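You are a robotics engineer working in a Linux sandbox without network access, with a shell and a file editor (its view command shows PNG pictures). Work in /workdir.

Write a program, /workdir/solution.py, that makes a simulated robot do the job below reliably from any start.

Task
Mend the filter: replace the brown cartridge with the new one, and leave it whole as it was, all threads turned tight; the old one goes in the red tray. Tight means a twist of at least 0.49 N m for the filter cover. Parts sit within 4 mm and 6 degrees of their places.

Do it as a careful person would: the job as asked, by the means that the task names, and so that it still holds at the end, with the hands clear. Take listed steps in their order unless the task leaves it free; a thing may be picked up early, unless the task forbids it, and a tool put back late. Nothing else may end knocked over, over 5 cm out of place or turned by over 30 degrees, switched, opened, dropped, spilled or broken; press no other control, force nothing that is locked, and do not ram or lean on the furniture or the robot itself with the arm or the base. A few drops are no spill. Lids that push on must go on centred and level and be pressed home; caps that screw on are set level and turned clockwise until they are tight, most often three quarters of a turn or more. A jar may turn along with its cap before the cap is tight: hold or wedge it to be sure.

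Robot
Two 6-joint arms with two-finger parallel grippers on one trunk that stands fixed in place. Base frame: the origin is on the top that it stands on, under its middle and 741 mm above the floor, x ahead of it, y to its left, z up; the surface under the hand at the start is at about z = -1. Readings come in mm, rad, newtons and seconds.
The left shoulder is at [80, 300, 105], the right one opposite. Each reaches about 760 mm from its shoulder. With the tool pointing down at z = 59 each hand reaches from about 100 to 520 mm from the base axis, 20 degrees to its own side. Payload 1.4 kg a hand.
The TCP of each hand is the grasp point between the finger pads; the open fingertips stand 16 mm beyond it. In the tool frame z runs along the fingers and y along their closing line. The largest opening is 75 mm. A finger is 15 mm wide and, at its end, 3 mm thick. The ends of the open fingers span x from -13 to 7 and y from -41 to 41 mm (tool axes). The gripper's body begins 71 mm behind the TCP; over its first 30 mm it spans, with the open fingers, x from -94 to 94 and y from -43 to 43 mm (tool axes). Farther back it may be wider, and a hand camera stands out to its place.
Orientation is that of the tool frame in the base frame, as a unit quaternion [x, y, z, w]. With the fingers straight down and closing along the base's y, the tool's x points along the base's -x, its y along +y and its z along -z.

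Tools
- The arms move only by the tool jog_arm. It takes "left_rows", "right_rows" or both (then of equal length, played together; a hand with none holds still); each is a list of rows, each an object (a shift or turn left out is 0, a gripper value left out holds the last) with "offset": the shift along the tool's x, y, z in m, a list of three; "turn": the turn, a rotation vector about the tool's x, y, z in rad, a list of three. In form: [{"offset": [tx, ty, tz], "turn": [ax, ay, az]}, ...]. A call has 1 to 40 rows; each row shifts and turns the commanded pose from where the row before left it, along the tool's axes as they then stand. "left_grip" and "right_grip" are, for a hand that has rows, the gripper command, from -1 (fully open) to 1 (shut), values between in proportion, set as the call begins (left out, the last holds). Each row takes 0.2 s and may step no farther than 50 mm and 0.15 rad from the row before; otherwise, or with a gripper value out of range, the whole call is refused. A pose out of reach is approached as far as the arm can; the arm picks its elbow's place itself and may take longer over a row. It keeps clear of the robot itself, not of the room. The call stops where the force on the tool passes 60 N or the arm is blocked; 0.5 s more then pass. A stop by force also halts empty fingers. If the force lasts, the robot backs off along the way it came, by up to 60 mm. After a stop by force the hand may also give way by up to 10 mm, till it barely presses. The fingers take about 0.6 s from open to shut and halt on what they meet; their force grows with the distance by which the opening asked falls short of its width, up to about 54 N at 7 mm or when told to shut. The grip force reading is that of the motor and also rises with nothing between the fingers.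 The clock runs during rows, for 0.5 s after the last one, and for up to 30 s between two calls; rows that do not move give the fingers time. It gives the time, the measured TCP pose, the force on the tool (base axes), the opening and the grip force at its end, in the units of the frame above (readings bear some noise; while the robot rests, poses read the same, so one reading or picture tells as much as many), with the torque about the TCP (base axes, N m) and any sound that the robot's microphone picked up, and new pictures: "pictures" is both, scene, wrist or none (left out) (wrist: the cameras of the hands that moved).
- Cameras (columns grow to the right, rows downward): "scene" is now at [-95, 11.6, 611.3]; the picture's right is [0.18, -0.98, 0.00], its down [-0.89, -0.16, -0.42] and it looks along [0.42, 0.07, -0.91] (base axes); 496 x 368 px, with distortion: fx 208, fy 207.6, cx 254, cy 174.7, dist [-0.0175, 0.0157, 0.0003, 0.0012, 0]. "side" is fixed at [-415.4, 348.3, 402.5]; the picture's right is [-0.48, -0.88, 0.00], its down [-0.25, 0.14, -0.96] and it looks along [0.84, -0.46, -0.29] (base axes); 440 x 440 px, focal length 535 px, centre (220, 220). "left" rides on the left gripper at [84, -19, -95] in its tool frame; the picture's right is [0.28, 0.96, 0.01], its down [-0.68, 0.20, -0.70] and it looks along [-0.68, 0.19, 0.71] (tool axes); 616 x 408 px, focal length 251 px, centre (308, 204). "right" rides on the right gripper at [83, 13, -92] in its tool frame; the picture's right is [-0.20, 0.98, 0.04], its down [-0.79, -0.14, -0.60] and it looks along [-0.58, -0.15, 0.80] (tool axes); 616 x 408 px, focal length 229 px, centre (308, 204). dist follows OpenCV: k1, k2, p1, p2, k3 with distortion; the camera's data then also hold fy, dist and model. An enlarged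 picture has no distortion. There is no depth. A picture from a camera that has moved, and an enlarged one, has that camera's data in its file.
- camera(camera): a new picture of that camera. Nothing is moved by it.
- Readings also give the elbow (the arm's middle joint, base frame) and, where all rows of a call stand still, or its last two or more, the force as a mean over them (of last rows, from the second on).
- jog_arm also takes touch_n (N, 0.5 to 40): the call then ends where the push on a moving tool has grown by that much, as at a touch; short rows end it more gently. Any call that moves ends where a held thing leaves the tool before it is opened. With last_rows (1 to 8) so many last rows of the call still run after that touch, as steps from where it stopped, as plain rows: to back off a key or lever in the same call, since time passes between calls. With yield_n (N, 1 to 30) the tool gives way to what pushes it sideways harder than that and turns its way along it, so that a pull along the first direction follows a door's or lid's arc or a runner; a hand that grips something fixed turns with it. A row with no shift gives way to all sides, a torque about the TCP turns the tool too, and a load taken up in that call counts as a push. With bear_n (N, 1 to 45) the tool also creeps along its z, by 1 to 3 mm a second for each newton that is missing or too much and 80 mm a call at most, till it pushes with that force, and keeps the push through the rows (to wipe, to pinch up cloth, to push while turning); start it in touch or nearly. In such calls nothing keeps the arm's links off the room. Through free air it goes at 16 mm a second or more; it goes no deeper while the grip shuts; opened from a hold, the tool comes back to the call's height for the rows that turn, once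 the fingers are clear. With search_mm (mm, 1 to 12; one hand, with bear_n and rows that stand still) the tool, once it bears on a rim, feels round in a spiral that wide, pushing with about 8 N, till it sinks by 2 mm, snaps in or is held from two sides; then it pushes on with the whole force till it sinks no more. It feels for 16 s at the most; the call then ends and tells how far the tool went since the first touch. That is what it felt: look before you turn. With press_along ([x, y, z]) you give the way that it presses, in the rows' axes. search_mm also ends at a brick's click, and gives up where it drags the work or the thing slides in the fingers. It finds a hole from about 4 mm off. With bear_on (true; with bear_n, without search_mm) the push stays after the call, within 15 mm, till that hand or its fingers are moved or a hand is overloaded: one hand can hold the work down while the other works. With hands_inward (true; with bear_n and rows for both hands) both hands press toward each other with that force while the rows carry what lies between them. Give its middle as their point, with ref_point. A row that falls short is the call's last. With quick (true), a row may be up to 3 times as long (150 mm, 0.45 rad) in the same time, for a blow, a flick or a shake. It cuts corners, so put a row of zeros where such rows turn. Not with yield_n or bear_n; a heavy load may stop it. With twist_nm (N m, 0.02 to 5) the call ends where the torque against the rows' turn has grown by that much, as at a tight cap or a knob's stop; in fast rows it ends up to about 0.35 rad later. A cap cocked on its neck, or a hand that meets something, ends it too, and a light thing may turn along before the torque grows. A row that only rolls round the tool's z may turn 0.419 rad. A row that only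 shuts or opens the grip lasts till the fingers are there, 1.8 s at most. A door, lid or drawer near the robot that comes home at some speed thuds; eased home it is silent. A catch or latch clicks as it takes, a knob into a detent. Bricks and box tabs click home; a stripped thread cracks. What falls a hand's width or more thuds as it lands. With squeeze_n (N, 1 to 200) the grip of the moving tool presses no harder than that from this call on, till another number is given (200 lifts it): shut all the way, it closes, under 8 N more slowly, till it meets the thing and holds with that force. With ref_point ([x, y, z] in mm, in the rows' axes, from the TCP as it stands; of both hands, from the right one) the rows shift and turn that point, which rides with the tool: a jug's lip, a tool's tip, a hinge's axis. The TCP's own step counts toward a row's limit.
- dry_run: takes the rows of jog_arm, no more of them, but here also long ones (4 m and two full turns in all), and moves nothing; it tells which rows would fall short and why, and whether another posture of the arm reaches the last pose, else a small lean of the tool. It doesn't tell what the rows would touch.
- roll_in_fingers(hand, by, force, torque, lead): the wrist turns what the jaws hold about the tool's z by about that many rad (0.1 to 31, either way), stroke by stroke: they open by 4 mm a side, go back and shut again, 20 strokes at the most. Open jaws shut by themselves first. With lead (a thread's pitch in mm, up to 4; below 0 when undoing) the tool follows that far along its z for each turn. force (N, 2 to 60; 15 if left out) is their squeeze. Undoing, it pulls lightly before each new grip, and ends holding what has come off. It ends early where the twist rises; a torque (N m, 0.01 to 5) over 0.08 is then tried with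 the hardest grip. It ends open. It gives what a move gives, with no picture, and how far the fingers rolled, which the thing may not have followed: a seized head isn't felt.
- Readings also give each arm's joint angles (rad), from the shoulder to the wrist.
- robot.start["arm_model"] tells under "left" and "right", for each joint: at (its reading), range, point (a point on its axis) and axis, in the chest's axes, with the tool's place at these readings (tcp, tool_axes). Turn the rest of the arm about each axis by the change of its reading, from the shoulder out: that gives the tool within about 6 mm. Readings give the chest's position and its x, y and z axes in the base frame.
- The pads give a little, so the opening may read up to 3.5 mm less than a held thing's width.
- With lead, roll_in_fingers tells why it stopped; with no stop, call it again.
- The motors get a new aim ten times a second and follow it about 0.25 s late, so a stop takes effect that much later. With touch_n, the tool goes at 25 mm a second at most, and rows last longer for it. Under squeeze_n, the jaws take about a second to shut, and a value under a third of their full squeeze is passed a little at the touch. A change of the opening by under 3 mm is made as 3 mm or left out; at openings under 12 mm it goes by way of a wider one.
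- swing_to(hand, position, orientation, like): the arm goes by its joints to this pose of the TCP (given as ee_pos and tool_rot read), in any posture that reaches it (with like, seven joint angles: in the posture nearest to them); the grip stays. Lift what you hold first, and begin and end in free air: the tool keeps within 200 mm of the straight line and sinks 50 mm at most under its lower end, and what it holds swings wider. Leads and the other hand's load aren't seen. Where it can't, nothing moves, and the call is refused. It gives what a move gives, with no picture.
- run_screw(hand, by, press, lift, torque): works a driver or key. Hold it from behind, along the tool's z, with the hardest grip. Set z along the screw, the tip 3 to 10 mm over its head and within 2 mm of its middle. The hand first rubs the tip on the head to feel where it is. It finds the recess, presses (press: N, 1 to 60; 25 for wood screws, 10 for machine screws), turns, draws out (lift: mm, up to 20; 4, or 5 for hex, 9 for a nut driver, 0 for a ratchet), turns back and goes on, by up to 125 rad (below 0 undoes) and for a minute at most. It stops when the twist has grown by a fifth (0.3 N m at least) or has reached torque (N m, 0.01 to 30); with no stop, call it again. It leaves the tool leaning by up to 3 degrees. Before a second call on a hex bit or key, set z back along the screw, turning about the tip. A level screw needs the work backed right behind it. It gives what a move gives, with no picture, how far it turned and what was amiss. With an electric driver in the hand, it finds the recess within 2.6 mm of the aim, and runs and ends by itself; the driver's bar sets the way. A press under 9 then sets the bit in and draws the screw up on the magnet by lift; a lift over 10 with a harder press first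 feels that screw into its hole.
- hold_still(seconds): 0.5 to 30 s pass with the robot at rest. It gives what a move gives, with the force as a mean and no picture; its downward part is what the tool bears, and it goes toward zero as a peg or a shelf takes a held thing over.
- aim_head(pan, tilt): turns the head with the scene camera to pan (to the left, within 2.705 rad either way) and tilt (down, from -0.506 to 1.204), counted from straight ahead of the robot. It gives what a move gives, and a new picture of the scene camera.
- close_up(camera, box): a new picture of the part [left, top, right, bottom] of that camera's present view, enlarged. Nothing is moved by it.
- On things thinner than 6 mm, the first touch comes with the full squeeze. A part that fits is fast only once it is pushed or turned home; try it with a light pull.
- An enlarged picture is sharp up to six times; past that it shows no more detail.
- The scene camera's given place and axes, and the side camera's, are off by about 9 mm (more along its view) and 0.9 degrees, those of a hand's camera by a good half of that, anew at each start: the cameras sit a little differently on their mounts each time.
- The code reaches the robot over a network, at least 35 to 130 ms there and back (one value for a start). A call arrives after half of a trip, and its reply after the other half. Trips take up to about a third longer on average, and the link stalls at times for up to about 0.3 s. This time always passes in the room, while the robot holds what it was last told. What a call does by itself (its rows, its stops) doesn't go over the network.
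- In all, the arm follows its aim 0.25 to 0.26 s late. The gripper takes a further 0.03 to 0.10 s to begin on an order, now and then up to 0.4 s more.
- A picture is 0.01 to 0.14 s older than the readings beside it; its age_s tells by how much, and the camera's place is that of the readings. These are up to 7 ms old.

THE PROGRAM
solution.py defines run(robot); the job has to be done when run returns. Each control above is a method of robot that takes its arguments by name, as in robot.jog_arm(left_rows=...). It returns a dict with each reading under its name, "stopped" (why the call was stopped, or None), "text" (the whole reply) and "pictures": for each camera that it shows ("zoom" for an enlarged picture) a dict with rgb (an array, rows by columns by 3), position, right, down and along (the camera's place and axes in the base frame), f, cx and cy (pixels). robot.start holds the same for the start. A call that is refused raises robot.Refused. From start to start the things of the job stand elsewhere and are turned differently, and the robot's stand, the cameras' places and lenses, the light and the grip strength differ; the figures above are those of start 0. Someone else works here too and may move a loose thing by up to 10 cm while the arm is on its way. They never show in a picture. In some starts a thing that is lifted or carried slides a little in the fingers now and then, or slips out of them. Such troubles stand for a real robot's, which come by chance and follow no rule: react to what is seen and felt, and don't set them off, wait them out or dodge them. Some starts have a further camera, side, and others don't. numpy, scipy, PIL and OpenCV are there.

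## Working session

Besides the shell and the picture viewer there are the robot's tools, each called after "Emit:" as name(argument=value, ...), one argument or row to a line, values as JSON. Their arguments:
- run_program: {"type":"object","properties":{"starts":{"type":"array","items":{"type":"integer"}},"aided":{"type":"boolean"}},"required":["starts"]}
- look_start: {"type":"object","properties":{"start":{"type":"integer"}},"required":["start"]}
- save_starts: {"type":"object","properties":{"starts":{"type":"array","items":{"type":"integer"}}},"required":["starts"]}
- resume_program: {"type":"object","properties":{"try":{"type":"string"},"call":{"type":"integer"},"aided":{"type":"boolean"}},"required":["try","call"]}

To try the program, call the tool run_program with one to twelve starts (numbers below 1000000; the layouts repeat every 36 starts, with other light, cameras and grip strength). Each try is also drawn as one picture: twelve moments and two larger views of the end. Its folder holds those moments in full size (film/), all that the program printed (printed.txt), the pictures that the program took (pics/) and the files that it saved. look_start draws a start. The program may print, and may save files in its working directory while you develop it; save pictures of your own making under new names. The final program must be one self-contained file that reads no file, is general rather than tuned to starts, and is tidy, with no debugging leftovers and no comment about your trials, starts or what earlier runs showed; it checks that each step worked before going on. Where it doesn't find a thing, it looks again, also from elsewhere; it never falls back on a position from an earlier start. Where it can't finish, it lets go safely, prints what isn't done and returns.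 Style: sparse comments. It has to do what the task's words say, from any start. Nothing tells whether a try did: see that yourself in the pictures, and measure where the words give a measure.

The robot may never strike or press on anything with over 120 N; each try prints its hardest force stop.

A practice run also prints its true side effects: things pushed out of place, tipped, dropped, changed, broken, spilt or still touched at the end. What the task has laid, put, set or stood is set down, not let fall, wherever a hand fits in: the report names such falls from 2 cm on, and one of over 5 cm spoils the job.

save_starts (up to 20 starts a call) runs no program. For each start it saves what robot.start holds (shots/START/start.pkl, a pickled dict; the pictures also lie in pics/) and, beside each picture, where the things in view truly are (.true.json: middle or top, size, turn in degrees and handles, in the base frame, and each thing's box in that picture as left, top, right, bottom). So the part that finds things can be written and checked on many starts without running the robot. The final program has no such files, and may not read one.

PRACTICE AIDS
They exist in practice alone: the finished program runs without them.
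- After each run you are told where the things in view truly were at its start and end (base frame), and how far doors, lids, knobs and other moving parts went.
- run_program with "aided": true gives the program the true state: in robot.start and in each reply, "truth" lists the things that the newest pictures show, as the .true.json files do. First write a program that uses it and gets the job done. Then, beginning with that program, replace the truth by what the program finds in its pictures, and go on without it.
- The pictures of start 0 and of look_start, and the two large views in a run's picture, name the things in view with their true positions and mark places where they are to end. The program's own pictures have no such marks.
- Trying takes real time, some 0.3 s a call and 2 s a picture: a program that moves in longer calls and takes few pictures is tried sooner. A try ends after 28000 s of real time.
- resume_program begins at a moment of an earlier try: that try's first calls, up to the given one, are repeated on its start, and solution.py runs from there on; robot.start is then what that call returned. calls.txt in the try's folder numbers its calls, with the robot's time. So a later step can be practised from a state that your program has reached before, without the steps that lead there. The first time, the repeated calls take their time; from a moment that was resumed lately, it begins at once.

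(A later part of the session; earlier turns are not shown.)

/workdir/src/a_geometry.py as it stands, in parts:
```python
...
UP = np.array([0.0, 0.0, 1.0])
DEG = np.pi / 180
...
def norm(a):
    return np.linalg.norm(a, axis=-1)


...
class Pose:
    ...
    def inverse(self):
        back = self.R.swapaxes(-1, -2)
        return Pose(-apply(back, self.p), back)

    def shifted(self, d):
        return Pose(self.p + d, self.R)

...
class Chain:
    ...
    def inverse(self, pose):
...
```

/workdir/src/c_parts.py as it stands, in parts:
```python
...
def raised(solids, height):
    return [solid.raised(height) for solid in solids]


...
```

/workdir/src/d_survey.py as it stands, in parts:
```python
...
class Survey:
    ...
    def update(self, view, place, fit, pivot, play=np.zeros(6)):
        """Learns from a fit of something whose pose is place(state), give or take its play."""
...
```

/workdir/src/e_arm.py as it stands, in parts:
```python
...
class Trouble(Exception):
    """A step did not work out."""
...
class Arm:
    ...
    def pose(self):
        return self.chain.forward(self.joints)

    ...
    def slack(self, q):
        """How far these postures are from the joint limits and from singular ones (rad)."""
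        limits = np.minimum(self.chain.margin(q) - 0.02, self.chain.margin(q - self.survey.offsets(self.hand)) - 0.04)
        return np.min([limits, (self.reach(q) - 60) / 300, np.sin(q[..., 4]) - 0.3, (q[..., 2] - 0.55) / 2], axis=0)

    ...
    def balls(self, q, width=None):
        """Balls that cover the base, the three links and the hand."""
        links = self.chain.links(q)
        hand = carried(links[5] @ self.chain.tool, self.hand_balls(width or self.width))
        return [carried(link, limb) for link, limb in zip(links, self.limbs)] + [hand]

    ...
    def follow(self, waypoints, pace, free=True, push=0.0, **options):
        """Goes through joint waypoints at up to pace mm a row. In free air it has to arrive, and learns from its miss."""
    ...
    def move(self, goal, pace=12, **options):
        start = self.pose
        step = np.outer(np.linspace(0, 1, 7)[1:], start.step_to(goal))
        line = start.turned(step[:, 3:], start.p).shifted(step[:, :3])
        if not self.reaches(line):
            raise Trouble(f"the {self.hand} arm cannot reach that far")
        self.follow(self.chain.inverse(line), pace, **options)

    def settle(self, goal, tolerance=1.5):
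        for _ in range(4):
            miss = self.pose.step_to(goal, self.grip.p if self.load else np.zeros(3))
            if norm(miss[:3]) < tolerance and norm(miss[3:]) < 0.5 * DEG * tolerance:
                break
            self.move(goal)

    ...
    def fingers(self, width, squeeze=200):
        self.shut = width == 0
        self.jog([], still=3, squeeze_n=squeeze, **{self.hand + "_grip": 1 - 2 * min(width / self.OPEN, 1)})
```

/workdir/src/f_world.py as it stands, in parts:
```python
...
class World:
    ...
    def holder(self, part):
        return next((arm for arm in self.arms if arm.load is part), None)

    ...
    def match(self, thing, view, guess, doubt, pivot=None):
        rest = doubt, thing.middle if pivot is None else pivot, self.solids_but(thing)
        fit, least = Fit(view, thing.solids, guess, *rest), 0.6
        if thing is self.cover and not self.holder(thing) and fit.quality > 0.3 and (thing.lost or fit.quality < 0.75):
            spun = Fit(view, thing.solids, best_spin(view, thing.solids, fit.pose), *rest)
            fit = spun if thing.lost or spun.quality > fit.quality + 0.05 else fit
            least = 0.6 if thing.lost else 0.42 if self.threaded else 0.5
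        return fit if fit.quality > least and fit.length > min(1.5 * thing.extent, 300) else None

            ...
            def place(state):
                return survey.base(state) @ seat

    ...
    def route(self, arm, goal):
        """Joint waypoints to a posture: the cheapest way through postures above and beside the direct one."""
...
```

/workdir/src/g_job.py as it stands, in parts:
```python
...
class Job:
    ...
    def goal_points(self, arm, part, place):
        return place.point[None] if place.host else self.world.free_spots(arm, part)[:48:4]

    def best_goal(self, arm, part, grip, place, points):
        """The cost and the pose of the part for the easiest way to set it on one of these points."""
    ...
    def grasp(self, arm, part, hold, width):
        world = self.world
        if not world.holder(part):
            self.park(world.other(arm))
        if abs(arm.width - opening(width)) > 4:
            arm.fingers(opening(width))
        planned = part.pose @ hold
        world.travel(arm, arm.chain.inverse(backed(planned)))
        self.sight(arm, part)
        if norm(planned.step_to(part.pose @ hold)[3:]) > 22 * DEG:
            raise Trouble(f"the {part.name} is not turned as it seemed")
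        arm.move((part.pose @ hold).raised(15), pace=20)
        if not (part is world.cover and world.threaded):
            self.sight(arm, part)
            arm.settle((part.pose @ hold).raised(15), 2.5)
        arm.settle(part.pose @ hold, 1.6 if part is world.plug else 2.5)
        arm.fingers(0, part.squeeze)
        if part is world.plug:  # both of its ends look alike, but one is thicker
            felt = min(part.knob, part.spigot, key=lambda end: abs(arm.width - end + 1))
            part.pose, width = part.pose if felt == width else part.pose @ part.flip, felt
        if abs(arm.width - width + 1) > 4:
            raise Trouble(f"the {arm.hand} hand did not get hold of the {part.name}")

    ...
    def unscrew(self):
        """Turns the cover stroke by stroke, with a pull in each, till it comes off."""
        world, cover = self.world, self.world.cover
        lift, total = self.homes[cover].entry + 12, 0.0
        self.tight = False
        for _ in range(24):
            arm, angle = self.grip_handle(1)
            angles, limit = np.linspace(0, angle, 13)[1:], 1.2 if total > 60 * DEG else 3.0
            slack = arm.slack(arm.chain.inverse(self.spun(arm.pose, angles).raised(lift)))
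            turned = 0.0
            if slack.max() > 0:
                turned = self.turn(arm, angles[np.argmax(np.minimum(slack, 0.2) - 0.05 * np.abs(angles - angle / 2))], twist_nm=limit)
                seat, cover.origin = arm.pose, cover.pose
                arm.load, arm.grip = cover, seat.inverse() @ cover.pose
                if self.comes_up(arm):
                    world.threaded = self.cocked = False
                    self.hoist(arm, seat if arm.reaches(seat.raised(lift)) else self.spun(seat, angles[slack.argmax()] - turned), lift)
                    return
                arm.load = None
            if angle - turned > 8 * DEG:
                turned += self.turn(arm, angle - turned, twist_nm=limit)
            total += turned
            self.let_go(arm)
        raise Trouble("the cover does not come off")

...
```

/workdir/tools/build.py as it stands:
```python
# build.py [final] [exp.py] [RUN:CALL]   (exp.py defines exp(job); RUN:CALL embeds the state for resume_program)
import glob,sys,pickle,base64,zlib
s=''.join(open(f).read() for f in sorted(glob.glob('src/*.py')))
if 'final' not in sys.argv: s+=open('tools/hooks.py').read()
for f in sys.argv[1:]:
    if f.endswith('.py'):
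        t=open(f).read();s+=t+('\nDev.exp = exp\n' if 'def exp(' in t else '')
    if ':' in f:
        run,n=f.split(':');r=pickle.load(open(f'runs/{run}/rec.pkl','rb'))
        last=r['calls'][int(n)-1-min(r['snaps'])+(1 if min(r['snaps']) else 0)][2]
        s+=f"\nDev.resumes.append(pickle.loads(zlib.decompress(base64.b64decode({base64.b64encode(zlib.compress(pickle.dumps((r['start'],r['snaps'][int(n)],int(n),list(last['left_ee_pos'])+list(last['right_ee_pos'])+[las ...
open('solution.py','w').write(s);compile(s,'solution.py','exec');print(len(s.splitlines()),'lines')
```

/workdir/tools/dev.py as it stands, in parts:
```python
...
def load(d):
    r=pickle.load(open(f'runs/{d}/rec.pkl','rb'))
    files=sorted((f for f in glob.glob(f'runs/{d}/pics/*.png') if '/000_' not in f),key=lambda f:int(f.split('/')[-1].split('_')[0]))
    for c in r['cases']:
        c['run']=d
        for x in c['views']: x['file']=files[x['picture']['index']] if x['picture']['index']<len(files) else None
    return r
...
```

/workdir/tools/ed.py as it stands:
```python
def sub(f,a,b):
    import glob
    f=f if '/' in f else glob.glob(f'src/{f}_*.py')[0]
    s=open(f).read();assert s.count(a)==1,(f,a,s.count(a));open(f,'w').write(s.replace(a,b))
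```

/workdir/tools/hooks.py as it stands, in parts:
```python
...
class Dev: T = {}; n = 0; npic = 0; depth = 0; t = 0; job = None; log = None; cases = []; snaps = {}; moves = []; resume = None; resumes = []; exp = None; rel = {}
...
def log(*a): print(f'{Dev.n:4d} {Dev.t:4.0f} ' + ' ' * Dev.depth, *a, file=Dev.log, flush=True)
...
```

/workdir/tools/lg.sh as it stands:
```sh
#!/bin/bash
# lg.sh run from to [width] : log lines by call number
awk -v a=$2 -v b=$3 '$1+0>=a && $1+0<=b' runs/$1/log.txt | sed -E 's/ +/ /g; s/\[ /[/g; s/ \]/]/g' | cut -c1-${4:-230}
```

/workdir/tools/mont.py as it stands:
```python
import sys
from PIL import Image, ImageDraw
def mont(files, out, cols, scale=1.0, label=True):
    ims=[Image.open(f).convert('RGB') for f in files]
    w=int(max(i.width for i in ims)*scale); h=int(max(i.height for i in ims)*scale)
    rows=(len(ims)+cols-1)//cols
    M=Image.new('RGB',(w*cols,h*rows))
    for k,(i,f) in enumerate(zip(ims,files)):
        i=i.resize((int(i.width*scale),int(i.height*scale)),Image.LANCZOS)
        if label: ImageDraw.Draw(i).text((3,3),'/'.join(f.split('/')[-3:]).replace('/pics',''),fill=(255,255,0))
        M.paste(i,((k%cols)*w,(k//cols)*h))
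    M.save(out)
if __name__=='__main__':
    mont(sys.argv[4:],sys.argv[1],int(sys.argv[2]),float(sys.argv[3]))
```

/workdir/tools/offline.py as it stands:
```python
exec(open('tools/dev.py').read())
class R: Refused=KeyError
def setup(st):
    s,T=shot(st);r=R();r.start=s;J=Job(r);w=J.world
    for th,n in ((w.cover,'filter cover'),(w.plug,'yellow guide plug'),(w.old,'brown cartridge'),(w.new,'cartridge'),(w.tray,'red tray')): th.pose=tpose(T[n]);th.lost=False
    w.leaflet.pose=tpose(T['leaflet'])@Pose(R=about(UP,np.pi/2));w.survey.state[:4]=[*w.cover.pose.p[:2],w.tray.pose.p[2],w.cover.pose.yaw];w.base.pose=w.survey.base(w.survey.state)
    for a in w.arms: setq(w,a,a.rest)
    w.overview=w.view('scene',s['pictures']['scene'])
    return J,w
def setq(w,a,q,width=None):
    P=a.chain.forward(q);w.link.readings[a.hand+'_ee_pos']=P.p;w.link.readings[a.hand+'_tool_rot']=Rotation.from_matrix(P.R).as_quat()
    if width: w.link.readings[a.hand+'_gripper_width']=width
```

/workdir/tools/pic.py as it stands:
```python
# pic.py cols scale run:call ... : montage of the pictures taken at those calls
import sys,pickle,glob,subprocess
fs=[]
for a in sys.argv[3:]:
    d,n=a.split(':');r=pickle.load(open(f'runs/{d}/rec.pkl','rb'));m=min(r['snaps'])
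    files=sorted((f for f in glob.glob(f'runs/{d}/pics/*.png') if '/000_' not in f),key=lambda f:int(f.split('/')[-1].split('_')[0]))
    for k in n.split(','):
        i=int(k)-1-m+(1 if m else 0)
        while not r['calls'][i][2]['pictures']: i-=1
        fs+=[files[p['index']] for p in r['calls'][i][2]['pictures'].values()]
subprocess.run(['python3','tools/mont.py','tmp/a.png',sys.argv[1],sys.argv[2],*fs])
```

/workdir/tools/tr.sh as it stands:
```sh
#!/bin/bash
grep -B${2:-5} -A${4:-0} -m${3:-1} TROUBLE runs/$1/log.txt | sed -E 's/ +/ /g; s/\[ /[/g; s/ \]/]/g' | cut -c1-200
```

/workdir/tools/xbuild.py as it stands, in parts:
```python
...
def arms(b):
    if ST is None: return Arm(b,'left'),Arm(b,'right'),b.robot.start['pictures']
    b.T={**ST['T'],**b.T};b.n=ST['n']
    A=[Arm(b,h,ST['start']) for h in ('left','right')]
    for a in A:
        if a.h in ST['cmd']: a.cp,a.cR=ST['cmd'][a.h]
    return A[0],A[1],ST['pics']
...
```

Emit:
resume_program(
  try="031_start121",
  call=235,
  aided=true,
)

```text
start 121: the program ran to its end; ended at 647 s after 183 calls; force stops 0; side effects: none; picture: runs/034_start121/film.png
truly, at the start (base frame, mm): cartridge middle [226.0, -68.0, 57.0], turned -49.0 degrees; yellow guide plug middle [322.0, -57.0, 143.0], turned -96.0 degrees; filter cover middle [322.0, -57.0, 106.0], turned -96.0 degrees; brown cartridge middle [322.0, -57.0, 77.0], turned -96.0 degrees; scrap top [244.0, 232.0, -1.0], turned -122.0 degrees; red tray middle [244.0, 232.0, 12.0], turned -122.0 degrees; leaflet middle [614.0, -85.0, 127.0], turned -100.0 degrees
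truly, at the end (base frame, mm): cartridge middle [324.0, -57.0, 77.0], turned -48.0 degrees; yellow guide plug middle [322.0, -56.0, 143.0], turned 146.0 degrees; filter cover middle [331.0, 406.0, 76.0], turned -162.0 degrees; brown cartridge middle [242.0, 230.0, 61.0], turned -67.0 degrees; scrap top [244.0, 232.0, -1.0], turned -122.0 degrees; leaflet middle [614.0, -85.0, 127.0], turned -100.0 degrees; red tray middle [244.0, 232.0, 12.0], turned -122.0 degrees
Mishap: the guide plug slipped out of the right hand.
Mishap: the guide plug is not where it was.
Mishap: the guide plug is not where it was.
CRASH RuntimeError: STOP plug home
```

```bash
cd /workdir && tools/tr.sh 033_start157 9 2 | tail -11 | cut -c1-170; tools/tr.sh 034_start121 6 3 | tail -15 | cut -c1-170; python3 tools/cases.py '03[34]_*' "thing=='guide plug' and 0.25<q<0.8" 9 400 all | cut -c1-200
```

```text
--
 360 585 follow> l[209 26 310] az-60 ln107 e[1.8 5.8 6.9]2.0 F[-8 12 -4] Tz0.27 w50 
 361 586 follow> l[209 25 310] az-60 ln106 e[2.3 5.0 6.2]1.9 F[-8 18 -3] Tz0.26 w50 
 362 587 follow> l[208 24 311] az-60 ln107 e[1.3 4.3 7.8]1.9 F[-6 20 -2] Tz0.18 w50 
 363 588 follow> l[208 24 311] az-60 ln106 e[1.5 4.1 7.4]1.8 F[-5 18 -1] Tz0.2 w50 
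 364 590 follow> l[207 25 307] az-60 ln109 e[-0.1 5.4 18.6]4.5 F[-5 15 3] Tz0.3 w49 
 365 591 follow> l[207 25 306] az-60 ln109 e[-0.3 5.1 17.2]4.2 F[-2 15 3] Tz0.26 w49 
 366 592 follow> l[206 25 306] az-60 ln109 e[-0.6 4.9 17.3]4.2 F[-2 17 3] Tz0.32 w49 
 367 593 follow> l[206 24 305] az-60 ln109 e[-1.3 4.5 17.1]4.1 F[-2 16 3] Tz0.28 w49 
 368 596 fingers> l 0 -> 0.0 force 41.0 at[209.3 22.9 293.9] 
 368 596 TROUBLE the left hand did not get hold of the guide plug
 342 551 carry guide plug
 342 551 take guide plug
 342 551 grasp right guide plug
 343 554 fingers> r 50 -> 49.8 force 0.1 at[300.7 -303.1 297.8] 
 344 557 follow> r[434 -254 80] az-11 ln47 e[0.6 0.8 -0.3]0.3 F[0 -1 4] Tz0.12 w50 
 345 557 match> guide plug right NO q0.54 L126 d[-4.5 -8.8 0.4][-4.0 -0.6 -1.7] at[469.8 -271.6 7.0] y-130 t23.9 T[473 -248 10] y-163 t157 
 345 557 TROUBLE the guide plug is not where it was
--
 358 563 match> guide plug scene ok q0.93 L250 d[-0.7 0.4 0.8][0.1 0.2 0.0] at[473.7 -262.5 7.4] y-128 t21.9 T[473 -248 10] y-163 t157 
 359 563 carry guide plug
 359 563 take guide plug
 359 563 grasp right guide plug
 360 568 follow> r[433 -254 80] az-12 ln47 e[-0.5 0.5 -1.0]0.2 F[-0 -1 3] Tz0.06 w50 
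 361 568 match> guide plug right NO q0.58 L134 d[-8.8 -8.7 1.1][-1.7 -3.4 -0.4] at[464.9 -271.2 8.5] y-128 t25.6 T[473 -248 10] y-163 t157 
 361 568 TROUBLE the guide plug is not where it was
('guide plug', 'scene', False) 7 old [0.31 0.31 0.55] new [0.31 0.31 0.55 0.65] shift [0. 0.]
('guide plug', 'wrist', False) 2 old [0.54 0.54 0.56] new [0.54 0.54 0.56 0.58] shift [0. 0.]
('guide plug', 'wrist', True) 1 old [0.8 0.8 0.8] new [0.8 0.8 0.8 0.8] shift [0. 0.]
```

View /workdir/tmp/a.png

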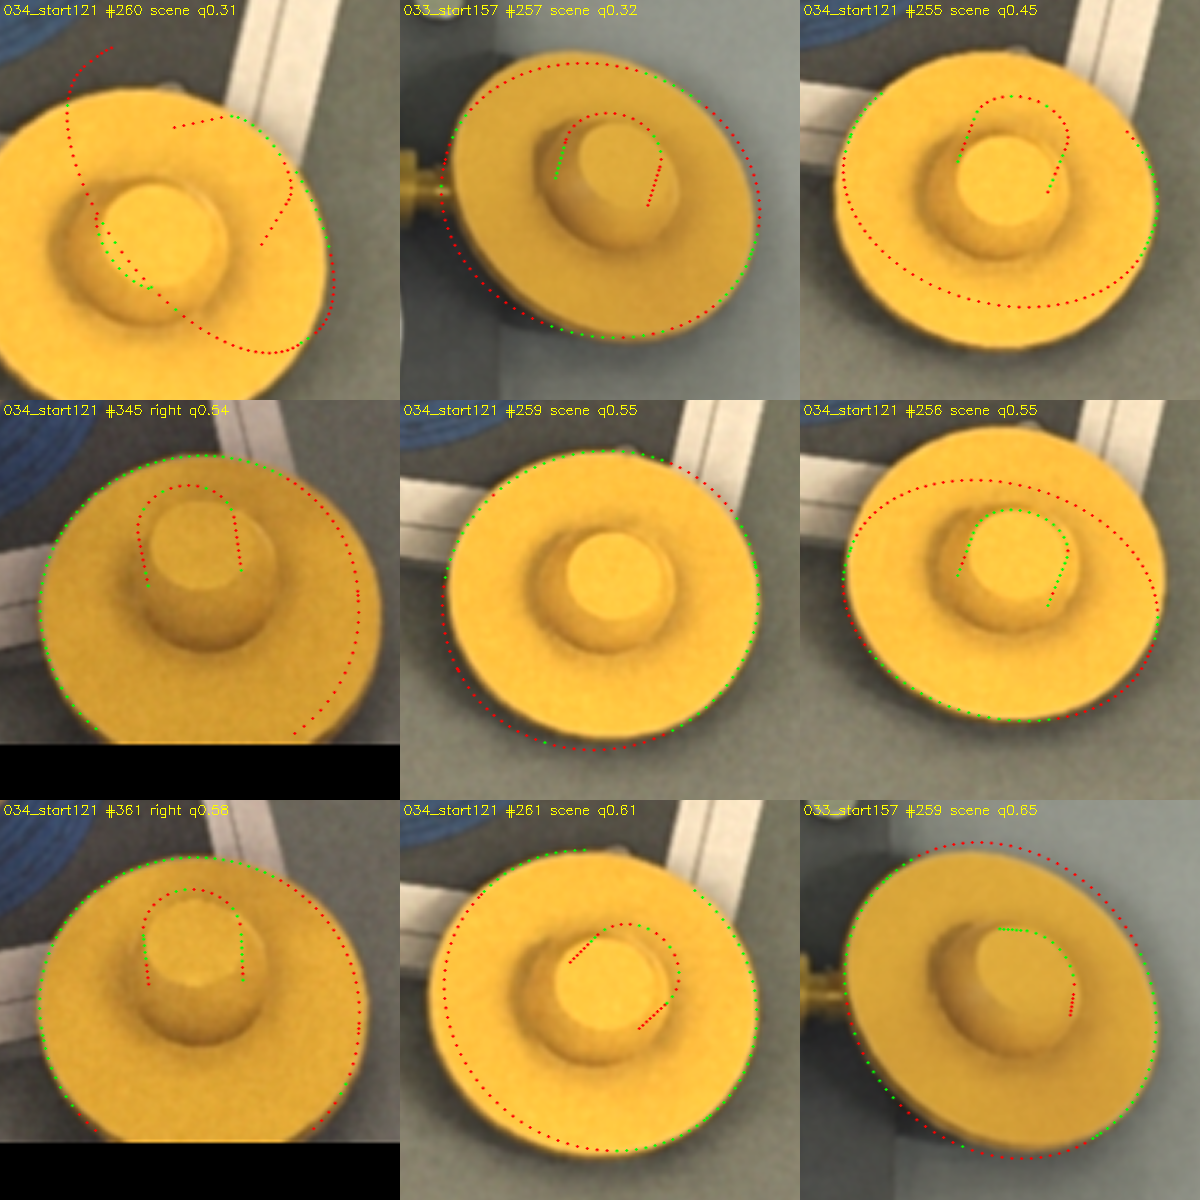

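```bash
cd /workdir && tools/lg.sh 033_start157 348 360 170 | head -22; cat > tmp/p5.py <<'E'
exec(open('tools/offline.py').read())
r=load('033_start157');m=min(r['snaps'])
class RR: Refused=KeyError
s=r['start']
for pic in s['pictures'].values(): pic['rgb']=np.full(pic['shape'],128,np.uint8)
rr=RR();rr.start=s;J=Job(rr);w=J.world
for n in (356,358,361,365):
    w.survey.state=r['snaps'][n]['survey']['state'][1]
    for c in r['calls'][:n-m+1]: w.link.readings.update(c[2])
    A,B=[np.vstack(a.balls(a.joints)) for a in w.arms]
    d=norm(A[:,None,:3]-B[:,:3])-A[:,3:]-B[:,3]
    for k in np.argsort(d.ravel())[:3]:
        i,j=np.unravel_index(k,d.shape);print(n,round(d[i,j]),w.arms[0].pose.inverse()(A[i,:3]).round(),A[i,3],w.arms[1].pose.inverse()(B[j,:3]).round(),B[j,3])
E
python3 tmp/p5.py; python3 tools/pic.py 2 1 033_start157:357,359
```

```text
 348 558 follow> r[308 -170 47] az68 ln39 e[-0.5 -1.0 -0.3]0.2 F[5 0 2] Tz-0.01 w57 
 349 559 follow> r[308 -168 33] az68 ln39 e[-0.7 0.8 0.8]0.4 F[0 -2 4] Tz0.01 w57 
 350 561 fingers> r 0 -> 23.8 force 42.3 at[308.6 -168.1 32.4] 
 351 563 follow> r[309 -168 50] az68 ln39 e[0.4 0.4 0.8]0.0 F[1 -0 -4] Tz-0.01 w24 B[312 -163 28] T[312 -153 27] y174 t166 
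 352 564 follow> r[308 -168 66] az69 ln39 e[-0.6 0.4 -1.1]0.4 F[0 1 -4] Tz-0.01 w24 B[311 -163 43] T[310 -153 42] y174 t167 
 353 564 match> guide plug right ok q0.90 L208 d[-0.7 -0.3 -0.1][-0.2 -1.0 -0.0] at[310.0 -162.9 43.2] y-172 t166.1 T[310 -153 42] y174 t167 
 353 564 turn_over right
 354 573 follow> r[199 -12 287] az78 ln113 e[-1.6 -2.5 6.5]1.4 F[2 1 2] Tz-0.09 w24 B[198 11 287] T[190 12 278] y-175 t90 
 354 573 grasp left guide plug
 355 575 fingers> l 50 -> 49.7 force 0.1 at[295.4 300.0 297.2] 
 356 579 follow> l[173 68 304] az-59 ln107 e[-0.8 0.6 6.1]0.7 F[1 -0 4] Tz0.06 w50 
 357 579 match> guide plug left ok q0.94 L244 d[-1.5 -5.5 -9.2][-0.9 -0.0 2.9] at[197.0 5.5 277.7] y-177 t90.0 T[190 12 278] y-175 t90 
 358 582 follow> l[194 31 302] az-55 ln110 e[1.1 6.4 11.2]2.9 F[-2 11 2] Tz0.06 w50 
 359 582 match> guide plug left ok q0.91 L220 d[0.6 -5.3 -9.5][-0.5 -0.1 2.1] at[209.4 0.2 289.1] y179 t86.9 T[202 7 291] y-178 t87 
 360 585 follow> l[209 26 310] az-60 ln107 e[1.8 5.8 6.9]2.0 F[-8 12 -4] Tz0.27 w50 
356 50 [ 3. 27. 13.] 3.0 [ 3. 14. 13.] 3.0
356 52 [ 3. 27. 13.] 3.0 [  3. -14.  13.] 3.0
356 53 [-3. 27. 13.] 3.0 [ 3. 14. 13.] 3.0
358 21 [ 3. 27. 13.] 3.0 [  3. -14.  13.] 3.0
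358 23 [-3. 27. 13.] 3.0 [  3. -14.  13.] 3.0
358 27 [ 3. 27. 13.] 3.0 [ -3. -14.  13.] 3.0
361 20 [ 3. 27. 13.] 3.0 [  3. -14.  13.] 3.0
361 22 [-3. 27. 13.] 3.0 [  3. -14.  13.] 3.0
361 25 [  3. -27.  13.] 3.0 [ 3. 14. 13.] 3.0
365 21 [ 3. 27. 13.] 3.0 [  3. -14.  13.] 3.0
365 22 [-3. 27. 13.] 3.0 [  3. -14.  13.] 3.0
365 24 [  3. -27.  13.] 3.0 [ 3. 14. 13.] 3.0
```

View /workdir/tmp/a.png

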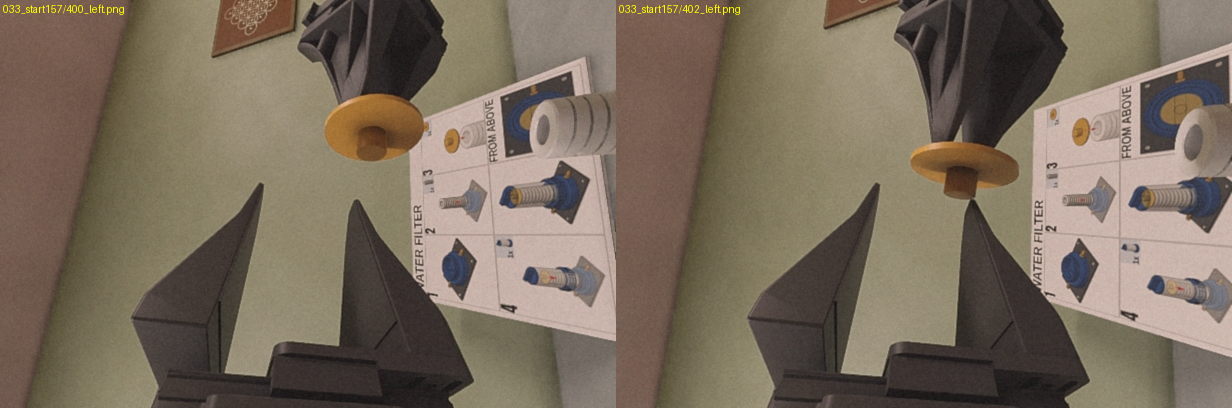

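```bash
cd /workdir && python3 - <<'E'
exec(open('tools/ed.py').read())
sub('g','''        arm.move((part.pose @ hold).raised(15), pace=20)
''','''        hover = 15 * (part.pose.axis if world.holder(part) else UP)
        arm.move((part.pose @ hold).shifted(hover), pace=20)
''')
sub('g',"arm.settle((part.pose @ hold).raised(15), 2.5)","arm.settle((part.pose @ hold).shifted(hover), 2.5)")
E
tools/lg.sh 031_start155 180 215 170 | head -60
```

```text
 180 364 follow> r[299 -300 301] az0 ln55 e[-0.6 0.0 0.6]0.3 F[0 -1 4] Tz0.09 w48 
 180 364 grasp left cover
 181 370 follow> l[408 -111 225] az-107 ln78 e[1.5 0.8 1.0]0.4 F[-7 3 -3] Tz0.07 w48 
 182 370 match> cover left ok q0.90 L222 d[0.2 0.0 0.6][-0.2 0.8 2.9] at[389.7 -165.3 118.2] y-104 t0.8 T[383 -165 120] y73 t0 
 183 373 follow> l[392 -154 203] az-105 ln78 e[-0.8 0.2 -2.3]0.3 F[-0 1 1] Tz-0.11 w48 
 184 374 follow> l[393 -155 195] az-105 ln78 e[0.7 -1.0 4.2]0.6 F[-0 1 3] Tz-0.08 w48 
 185 375 follow> l[393 -154 190] az-104 ln78 e[0.3 -0.1 -0.7]0.2 F[1 1 2] Tz-0.07 w48 
 186 377 fingers> l 0 -> 15.9 force 57.3 at[391.9 -154.1 190.1] 
 187 380 follow> l[385 -155 192] az-59 ln78 e[2.4 0.5 1.3]0.3 F[5 -5 2] Tz-0.16 w16 
 187 380 turn> 46 -> 45.8 T[383 -165 121] y120 t0 
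 187 380 comes_up left
 188 382 follow> l[386 -155 198] az-59 ln77 e[0.6 0.4 -11.6]1.4 F[0 1 -7] Tz-0.1 w16 B[389 -164 125] T[382 -164 125] y120 t1 
 188 382 comes_up> True 
 189 383 TROUBLE the left arm fell short: held up
 189 383 withdraw left
 191 384 match> cover left NO q0.73 L136 d[1.4 1.0 1.0][-0.1 -0.1 -0.3] at[386.7 -158.8 130.8] y-59 t2.9 T[379 -159 129] y120 t3 
 191 384 match> cover left NO q0.62 L112 d[3.3 -4.8 -3.6][-4.4 -1.3 -0.2] at[380.6 -151.4 126.4] y-59 t10.7 T[379 -159 129] y120 t3 
 191 384 match> cover left NO q0.61 L110 d[-0.9 7.1 2.5][4.3 1.5 -0.1] at[392.2 -165.6 135.4] y-59 t4.5 T[379 -159 129] y120 t3 
 191 384 match> cover left NO q0.42 L80 d[5.7 -9.6 -11.2][-7.5 -3.6 -0.0] at[374.5 -142.3 122.6] y-59 t19.8 T[379 -159 129] y120 t3 
 191 384 match> cover left NO q0.64 L106 d[-4.7 14.9 0.1][11.0 5.0 -0.1] at[396.4 -170.8 139.7] y-59 t10.0 T[379 -159 129] y120 t3 
 192 387 !! MOVED yellow guide plug [382 -164 148] -> [373 -152 150] tilt 7
 192 387 !! MOVED brown cartridge [382 -164 82] -> [377 -158 85] tilt 7
 192 387 follow> l[382 -152 212] az-59 ln73 e[-1.2 0.3 -17.3]1.8 F[1 0 -7] Tz0.07 w16 B[383 -158 139] T[377 -157 138] y120 t5 
 193 389 !! MOVED yellow guide plug [373 -152 150] -> [377 -156 150] tilt 5
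 193 389 follow> l[383 -151 245] az-59 ln73 e[-0.2 1.9 -10.9]2.0 F[1 0 -7] Tz-0.04 w16 B[384 -156 172] T[377 -156 172] y121 t5 
 194 391 !! MOVED yellow guide plug [377 -156 150] -> [376 -160 149] tilt 4
 194 391 follow> l[382 -152 275] az-59 ln74 e[-1.5 1.1 -8.2]1.4 F[-0 1 -8] Tz0.07 w16 B[383 -157 201] T[374 -158 201] y120 t5 
 195 393 !! MOVED yellow guide plug [376 -160 149] -> [383 -165 148] tilt 0
 195 393 !! MOVED brown cartridge [379 -161 83] -> [382 -164 82] tilt 0
 195 393 follow> l[382 -152 310] az-59 ln75 e[-1.8 1.1 1.0]0.3 F[-4 6 -8] Tz0.05 w16 B[383 -158 237] T[375 -159 238] y120 t3 
 196 396 follow> l[382 -152 336] az-59 ln75 e[-1.4 0.5 -0.3]0.3 F[-5 7 -10] Tz0.07 w16 B[384 -159 262] T[375 -160 263] y120 t3 
 197 401 follow> l[299 300 303] az0 ln56 e[-1.3 0.3 2.8]0.8 F[1 -1 0] Tz-0.08 w16 B[281 299 231] T[271 295 232] y-180 t20 
 197 401 withdraw right
 198 403 review 
 200 403 match> leaflet scene ok q1.00 L1390 d[0.1 0.5 -0.2][-0.0 0.1 0.2] at[562.9 -90.8 129.7] y6 t0.2 T[556 -89 132] y-83 t0 
 202 403 match> red tray scene ok q0.97 L646 d[-0.7 -0.4 -0.5][0.0 -0.2 0.2] at[219.7 104.0 13.5] y17 t0.4 T[213 103 17] y-73 t0 
 204 403 match> new cartridge scene ok q0.99 L520 d[0.7 -0.7 -0.1][-0.2 -0.2 -0.0] at[243.3 -348.6 58.9] y-0 t0.9 T[238 -348 62] y139 t0 
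 205 403 carry cover
 205 403 put left
 206 410 follow> l[187 -91 183] az-75 ln78 e[-1.8 -2.0 -0.3]0.4 F[0 0 0] Tz0.1 w16 B[188 -102 110] T[182 -104 108] y105 t2 
 206 410 line_up left
 207 410 match> cover left ok q0.77 L144 d[1.5 -1.2 -1.3][-1.4 -0.1 0.0] at[189.1 -103.1 108.3] y-75 t1.4 T[182 -104 107] y105 t2 
 208 412 follow> l[186 -90 172] az-75 ln77 e[-1.4 -0.7 -0.0]0.3 F[1 -0 1] Tz0.01 w16 B[188 -101 98] T[182 -102 97] y104 t1 
 209 413 follow> l[188 -90 172] az-75 ln77 e[0.1 -0.3 -0.2]0.1 F[-0 -2 0] Tz0.04 w16 B[190 -100 98] T[184 -101 97] y105 t1 
 210 413 match> cover left NO q0.73 L136 d[0.0 -0.1 0.7][-0.1 -0.0 0.0] at[190.0 -100.4 98.4] y-75 t0.2 T[184 -101 97] y105 t1 
 210 413 match> cover left NO q0.60 L116 d[0.3 -5.8 -4.1][-4.0 0.1 -0.0] at[186.2 -90.9 93.1] y-75 t8.3 T[184 -101 97] y105 t1 
 210 413 match> cover left NO q0.53 L96 d[-1.1 7.8 1.4][5.7 1.0 0.2] at[192.7 -107.2 103.0] y-75 t6.2 T[184 -101 97] y105 t1 
 210 413 match> cover left NO q0.40 L74 d[0.8 -12.7 -11.1][-9.2 -0.2 -0.1] at[182.4 -81.6 89.2] y-76 t16.2 T[184 -101 97] y105 t1 
 210 413 match> cover left NO q0.37 L66 d[0.7 8.3 3.1][4.2 0.0 0.1] at[198.5 -121.5 112.3] y-75 t20.9 T[184 -101 97] y105 t1 
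 210 413 descend left
 211 415 follow> l[188 -89 164] az-75 ln77 e[0.1 0.6 -0.7]0.3 F[-0 0 -0] Tz0.0 w16 B[190 -99 89] T[184 -100 89] y105 t1 
 211 415 descend> True 
 211 415 touch_down left
 212 417 follow> l[189 -91 156] az-75 ln78 e[1.2 -1.3 5.4]0.9 F[-0 -0 1] Tz-0.07 w16 B[192 -102 82] T[185 -103 82] y105 t2 
 212 417 touch_down> True 
 215 420 fingers> l 26 -> 25.8 force 0.0 at[187.6 -90.8 155.6] 
```

```bash
cd /workdir && for d in runs/0{23,30,31}_start*; do echo -n "$(basename $d | sed 's/_start/:/') "; grep -a -A8 -m1 "comes_up> True" $d/log.txt | grep -aE "follow|MOVED|TROUB" | head -5 | sed -E 's/.*follow> (.)\[[^]]*\] az[-0-9]+ (ln[0-9]+) e\[([^]]*)\].* (t[0-9]+) *$/\1\2(\3)\4/; s/.*MOVED.*/MOVED/; s/.*TROUBLE.*/TROUBLE/' | sed -E 's/\.[0-9]//g' | awk 'NR==1{printf "%s ",$0} NR>1{sub(/^.ln[0-9]+/,""); printf "%s ",$0}'; echo; done | cut -c1-130
```

```text
023:47 rln54(-0 -0 -3)t1 (-0 -0 -2)t1 (0 -0 -0)t1 (-0 1 0)t1 (0 0 0)t0 
023:73 lln49(-1 0 -3)t1 (-1 -0 -2)t0 (-1 0 -1)t0 (0 0 0)t1 (0 0 0)t0 
023:74 lln49(-2 2 -5)t2 TROUBLE  194  383   follow> l[301 302 300] az1 ln56 e[0 1 -0]1 F[2 -2 2] Tz03 w0  
023:76 lln48(-4 2 -7)t2 (-2 2 -10)t2 (-1 1 -5)t1 (-0 0 -2)t1 (-1 1 0)t1 
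023:77 lln51(0 -0 2)t1 (-1 -0 -0)t1 (-0 -0 0)t0 (-0 -0 1)t0 (-1 1 0)t1 
023:79 lln53(-3 1 -8)t2 (-0 1 -3)t1 (1 1 -2)t1 (-0 0 -1)t1 (-2 -1 1)t0 
023:80 lln50(0 -2 5)t3 (1 1 4)t3 (0 -0 1)t3 (-0 0 0)t3 (-0 0 0)t3 
023:82 lln49(-3 3 -4)t1 (-1 0 -1)t1 (-0 1 -0)t1 (1 0 -0)t0 (-1 0 -0)t0 
023:83 lln66(-1 -0 -2)t0 (-1 -0 0)t1 (-0 -0 -0)t0 (0 1 0)t1 (0 1 1)t1 
023:88 lln54(-2 0 -2)t0 (0 1 -1)t1 (0 1 -1)t1 (-0 -0 1)t1 (-0 0 0)t0 
023:89 lln48(-3 1 -7)t2 (-3 0 -4)t1 (-0 2 -2)t0 (0 0 -0)t1 (-1 -2 0)t0 
023:90 lln52(2 -1 6)t2 (-0 -3 4)t1 (0 -0 2)t1 (0 -0 1)t1 (1 2 8)t2 
030:121 
030:144 lln50(-0 -2 2)t1 (-0 -0 1)t0 (0 0 2)t1 (0 0 0)t0 (0 -0 0)t0 
030:145 lln51(0 -1 0)t0 (0 -0 1)t0 (-0 1 0)t0 (1 0 0)t0 (-0 -0 0)t0 
030:146 lln52(1 -0 3)t1 (0 -0 1)t1 (0 -0 1)t1 (-0 0 -0)t1 (-0 0 0)t1 
030:147 lln48(-2 4 -8)t2 (-2 3 -9)t2 (-2 2 -5)t2 (0 0 -2)t1 (-0 0 -0)t1 
030:148 lln51(0 -0 4)t1 (0 -0 2)t1 (0 0 2)t1 (0 -0 1)t1 (-0 -1 2)t1 
030:149 lln50(-1 1 -2)t1 (-0 -0 -0)t1 (-0 -0 -0)t1 (-0 -0 0)t0 (-0 -0 1)t0 
030:150 lln53(-1 3 -10)t2 (-2 2 -7)t2 (-2 2 -4)t2 (-1 1 -2)t1 (-0 1 -0)t0 
030:151 TROUBLE  192  376   follow> l[300 299 298] az-0 ln55 e[0 -1 -1]0 F[2 -2 4] Tz01 w0  
030:152 lln49(-2 2 -7)t2 (-0 0 -1)t1 (-1 0 -1)t1 (-0 -0 -1)t1 (-0 -0 -0)t1 
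030:153 TROUBLE  191  380   follow> l[300 302 302] az1 ln55 e[-0 2 2]0 F[2 -0 4] Tz-09 w0  
030:154 lln51(0 -1 4)t1 (-0 -1 2)t1 (0 -1 1)t1 (-0 -0 1)t0 (-0 1 1)t0 
031:121 lln51(0 -0 1)t1 (0 -1 1)t1 (-0 -0 1)t1 (-0 -0 -0)t1 (1 -0 1)t1 
031:155 TROUBLE MOVED 
031:156 lln52(0 -0 4)t2 (0 -1 3)t1 (-0 0 0)t1 (-1 -1 0)t0 (-0 -0 2)t1 
031:157 lln51(-0 -0 0)t1 (-0 -0 -0)t1 (-0 -0 0)t1 (-0 -1 1)t1 (0 0 1)t1 
031:159 lln55(-0 0 -2)t0 (-0 0 -0)t0 (-0 -1 0)t0 (-0 -0 -0)t1 (0 0 0)t0 
031:160 lln53(-2 1 -6)t2 (-1 2 -5)t1 (0 0 -1)t0 (0 0 -1)t0 (-0 0 -0)t0 
031:161 lln51(1 -0 2)t1 (0 -0 1)t1 (-0 -1 0)t1 (-0 -0 1)t0 (-0 -0 0)t0 
031:162 lln52(1 -2 6)t2 (-0 -1 2)t1 (3 2 1)t1 (-0 0 1)t1 (-1 2 -2)t0 
031:163 lln54(-2 1 -3)t1 (-1 0 -2)t1 (-0 -0 -1)t0 (-0 -0 -0)t0 (0 -0 1)t0 
031:180 lln51(-0 -1 2)t1 (-0 0 0)t0 (1 0 2)t1 (0 0 0)t0 (-1 -0 1)t0 
```

```bash
cd /workdir && grep -a -A1 "TEXT.*held thing" runs/0[123]*/log.txt | grep -av "TEXT\|^--" | sed -E 's/ +/ /g' | cut -c1-170 | tail -30; cat runs/0{23,24,30,31}*/log.txt | grep -a "TEXT" | sed -E 's/.*TEXT//; s/[0-9.]+/N/g' | sort | uniq -c | sort -rn | cut -c1-260 | head -20
```

```text
runs/023_start74/log.txt- 191 378 TROUBLE the cover slipped out of the left hand
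runs/023_start80/log.txt- 188 368 TROUBLE the cover slipped out of the left hand
runs/024_start108/log.txt- 190 379 TROUBLE the cover slipped out of the left hand
runs/024_start117/log.txt- 235 413 TROUBLE the cover slipped out of the right hand
runs/024_start120/log.txt- 188 378 TROUBLE the cover slipped out of the left hand
runs/030_start145/log.txt- 283 517 TROUBLE the left arm fell short: stopped in row 2 (left hand): the held thing left the tool; the commanded pose is now the measured one
runs/030_start151/log.txt- 189 370 TROUBLE the cover slipped out of the left hand
runs/030_start153/log.txt- 188 374 TROUBLE the cover slipped out of the left hand
runs/031_start159/log.txt- 344 582 TROUBLE the left arm fell short: stopped in row 5 (left hand): the held thing left the tool; the commanded pose is now the measured one
runs/031_start180/log.txt- 340 557 TROUBLE the right arm fell short: stopped in row 2 (right hand): the held thing left the tool; the commanded pose is now the measured o
runs/031_start180/log.txt- 366 582 TROUBLE the old cartridge slipped out of the left hand
     40  ['stopped in row N (left hand): the torque grew by the amount asked; the commanded pose is now the measured one']
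     27  ['stopped in row N (right hand): the torque grew by the amount asked; the commanded pose is now the measured one']
      9  ['stopped in row N (left hand): the held thing left the tool; the commanded pose is now the measured one']
      4  ['heard: thud']
      2  ['stopped in row N (right hand): the held thing left the tool; the commanded pose is now the measured one']
      1  ["left hand out of reach, approached as far as the arm can: row N (row N: the arm would meet the robot's body; short by N mm and N rad)"]
```

```bash
cd /workdir && python3 - <<'E'
exec(open('tools/ed.py').read())
sub('g',"lift, total = self.homes[cover].entry + 12, 0.0","lift, total, pulls = self.homes[cover].entry + 12, 0.0, False")
sub('g','''            turned = 0.0
            if slack.max() > 0:
''','''            stretched = np.pi - arm.pose.tilt > 62 * DEG
            turned, pulls = 0.0, slack.max() > 0 and not (stretched and pulls)
            if pulls:
''')
sub('g','"""Turns the cover stroke by stroke, with a pull in each, till it comes off."""','"""Turns the cover stroke by stroke till it comes off. A stretched arm leaves the pull to the other one."""')
sub('f',"fit.length > min(1.5 * thing.extent, 300)","fit.length > min((1.2 if self.holder(thing) else 1.5) * thing.extent, 300)")
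E
cat tmp/inj.py | cut -c1-220
```

```text
_put = Job.put
def put(job, arm, place):
    w = job.world; k = int(abs(w.link.robot.start['left_ee_pos'][0] * 10 + w.link.robot.start['right_ee_pos'][2] * 10))
    target = [w.new, w.old, w.cover, w.plug, w.new, w.old][k % 6]
    if arm.load is target and not getattr(Dev, 'done', 0):
        Dev.done = 1; part = arm.load; rng = np.random.default_rng(k)
        goal = job.best_goal(arm, part, arm.grip, job.aside, job.goal_points(arm, part, job.aside))[1]
        w.travel(arm, arm.chain.inverse(goal.raised(45) @ arm.grip.inverse()))
        tool = goal.raised(35) @ arm.grip.inverse()
        if part is not w.plug: tool = tool.turned(rng.choice([-1, 1]) * 38 * DEG * unit(np.cross(tool.R[:, 1], UP) + 0.3 * rng.normal() * tool.R[:, 1]), goal.raised(35)(part.middle))
        log('INJECT', part.name)
        arm.move(tool); arm.fingers(75); arm.load = None; arm.move(arm.pose.raised(60)); arm.load = part; arm.fingers(0)
        raise Trouble('INJECTED drop of the ' + part.name)
    return _put(job, arm, place)
Job.put = put
```

```bash
cd /workdir && cat > tmp/inj3.py <<'E'

_put = Job.put
def put(job, arm, place):
    w = job.world; k = int(abs(w.link.robot.start['left_ee_pos'][0] * 10 + w.link.robot.start['right_ee_pos'][2] * 10))
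    target = [w.new, w.old, w.cover, w.cover][k % 4]
    if arm.load is target and not getattr(Dev, 'done', 0) and (k % 4 != 3 or place.host):
        Dev.done = 1; part = arm.load; rng = np.random.default_rng(k)
        goal = job.best_goal(arm, part, arm.grip, place, job.goal_points(arm, part, place))[1]
        way = np.vstack([arm.joints, w.route(arm, arm.chain.inverse(goal.raised(place.entry + 12) @ arm.grip.inverse()))])
        along = np.r_[0, np.cumsum(norm(np.diff(way, axis=0) * arm.LEVERS) + 1e-6)]; share = rng.uniform(0.1, 0.9)
        arm.follow(np.column_stack([np.interp(np.linspace(0, share, 12)[1:] * along[-1], along, c) for c in way.T]), 28)
        log('INJECT', part.name, f'{share:.2f}'); print('INJECT', part.name, f'{share:.2f}')
        arm.fingers(arm.width + 14); arm.fingers(0)
        raise Trouble('INJECTED drop')
    return _put(job, arm, place)
Job.put = put
E
python3 tools/build.py tmp/inj3.py
```

```text
1953 lines
```

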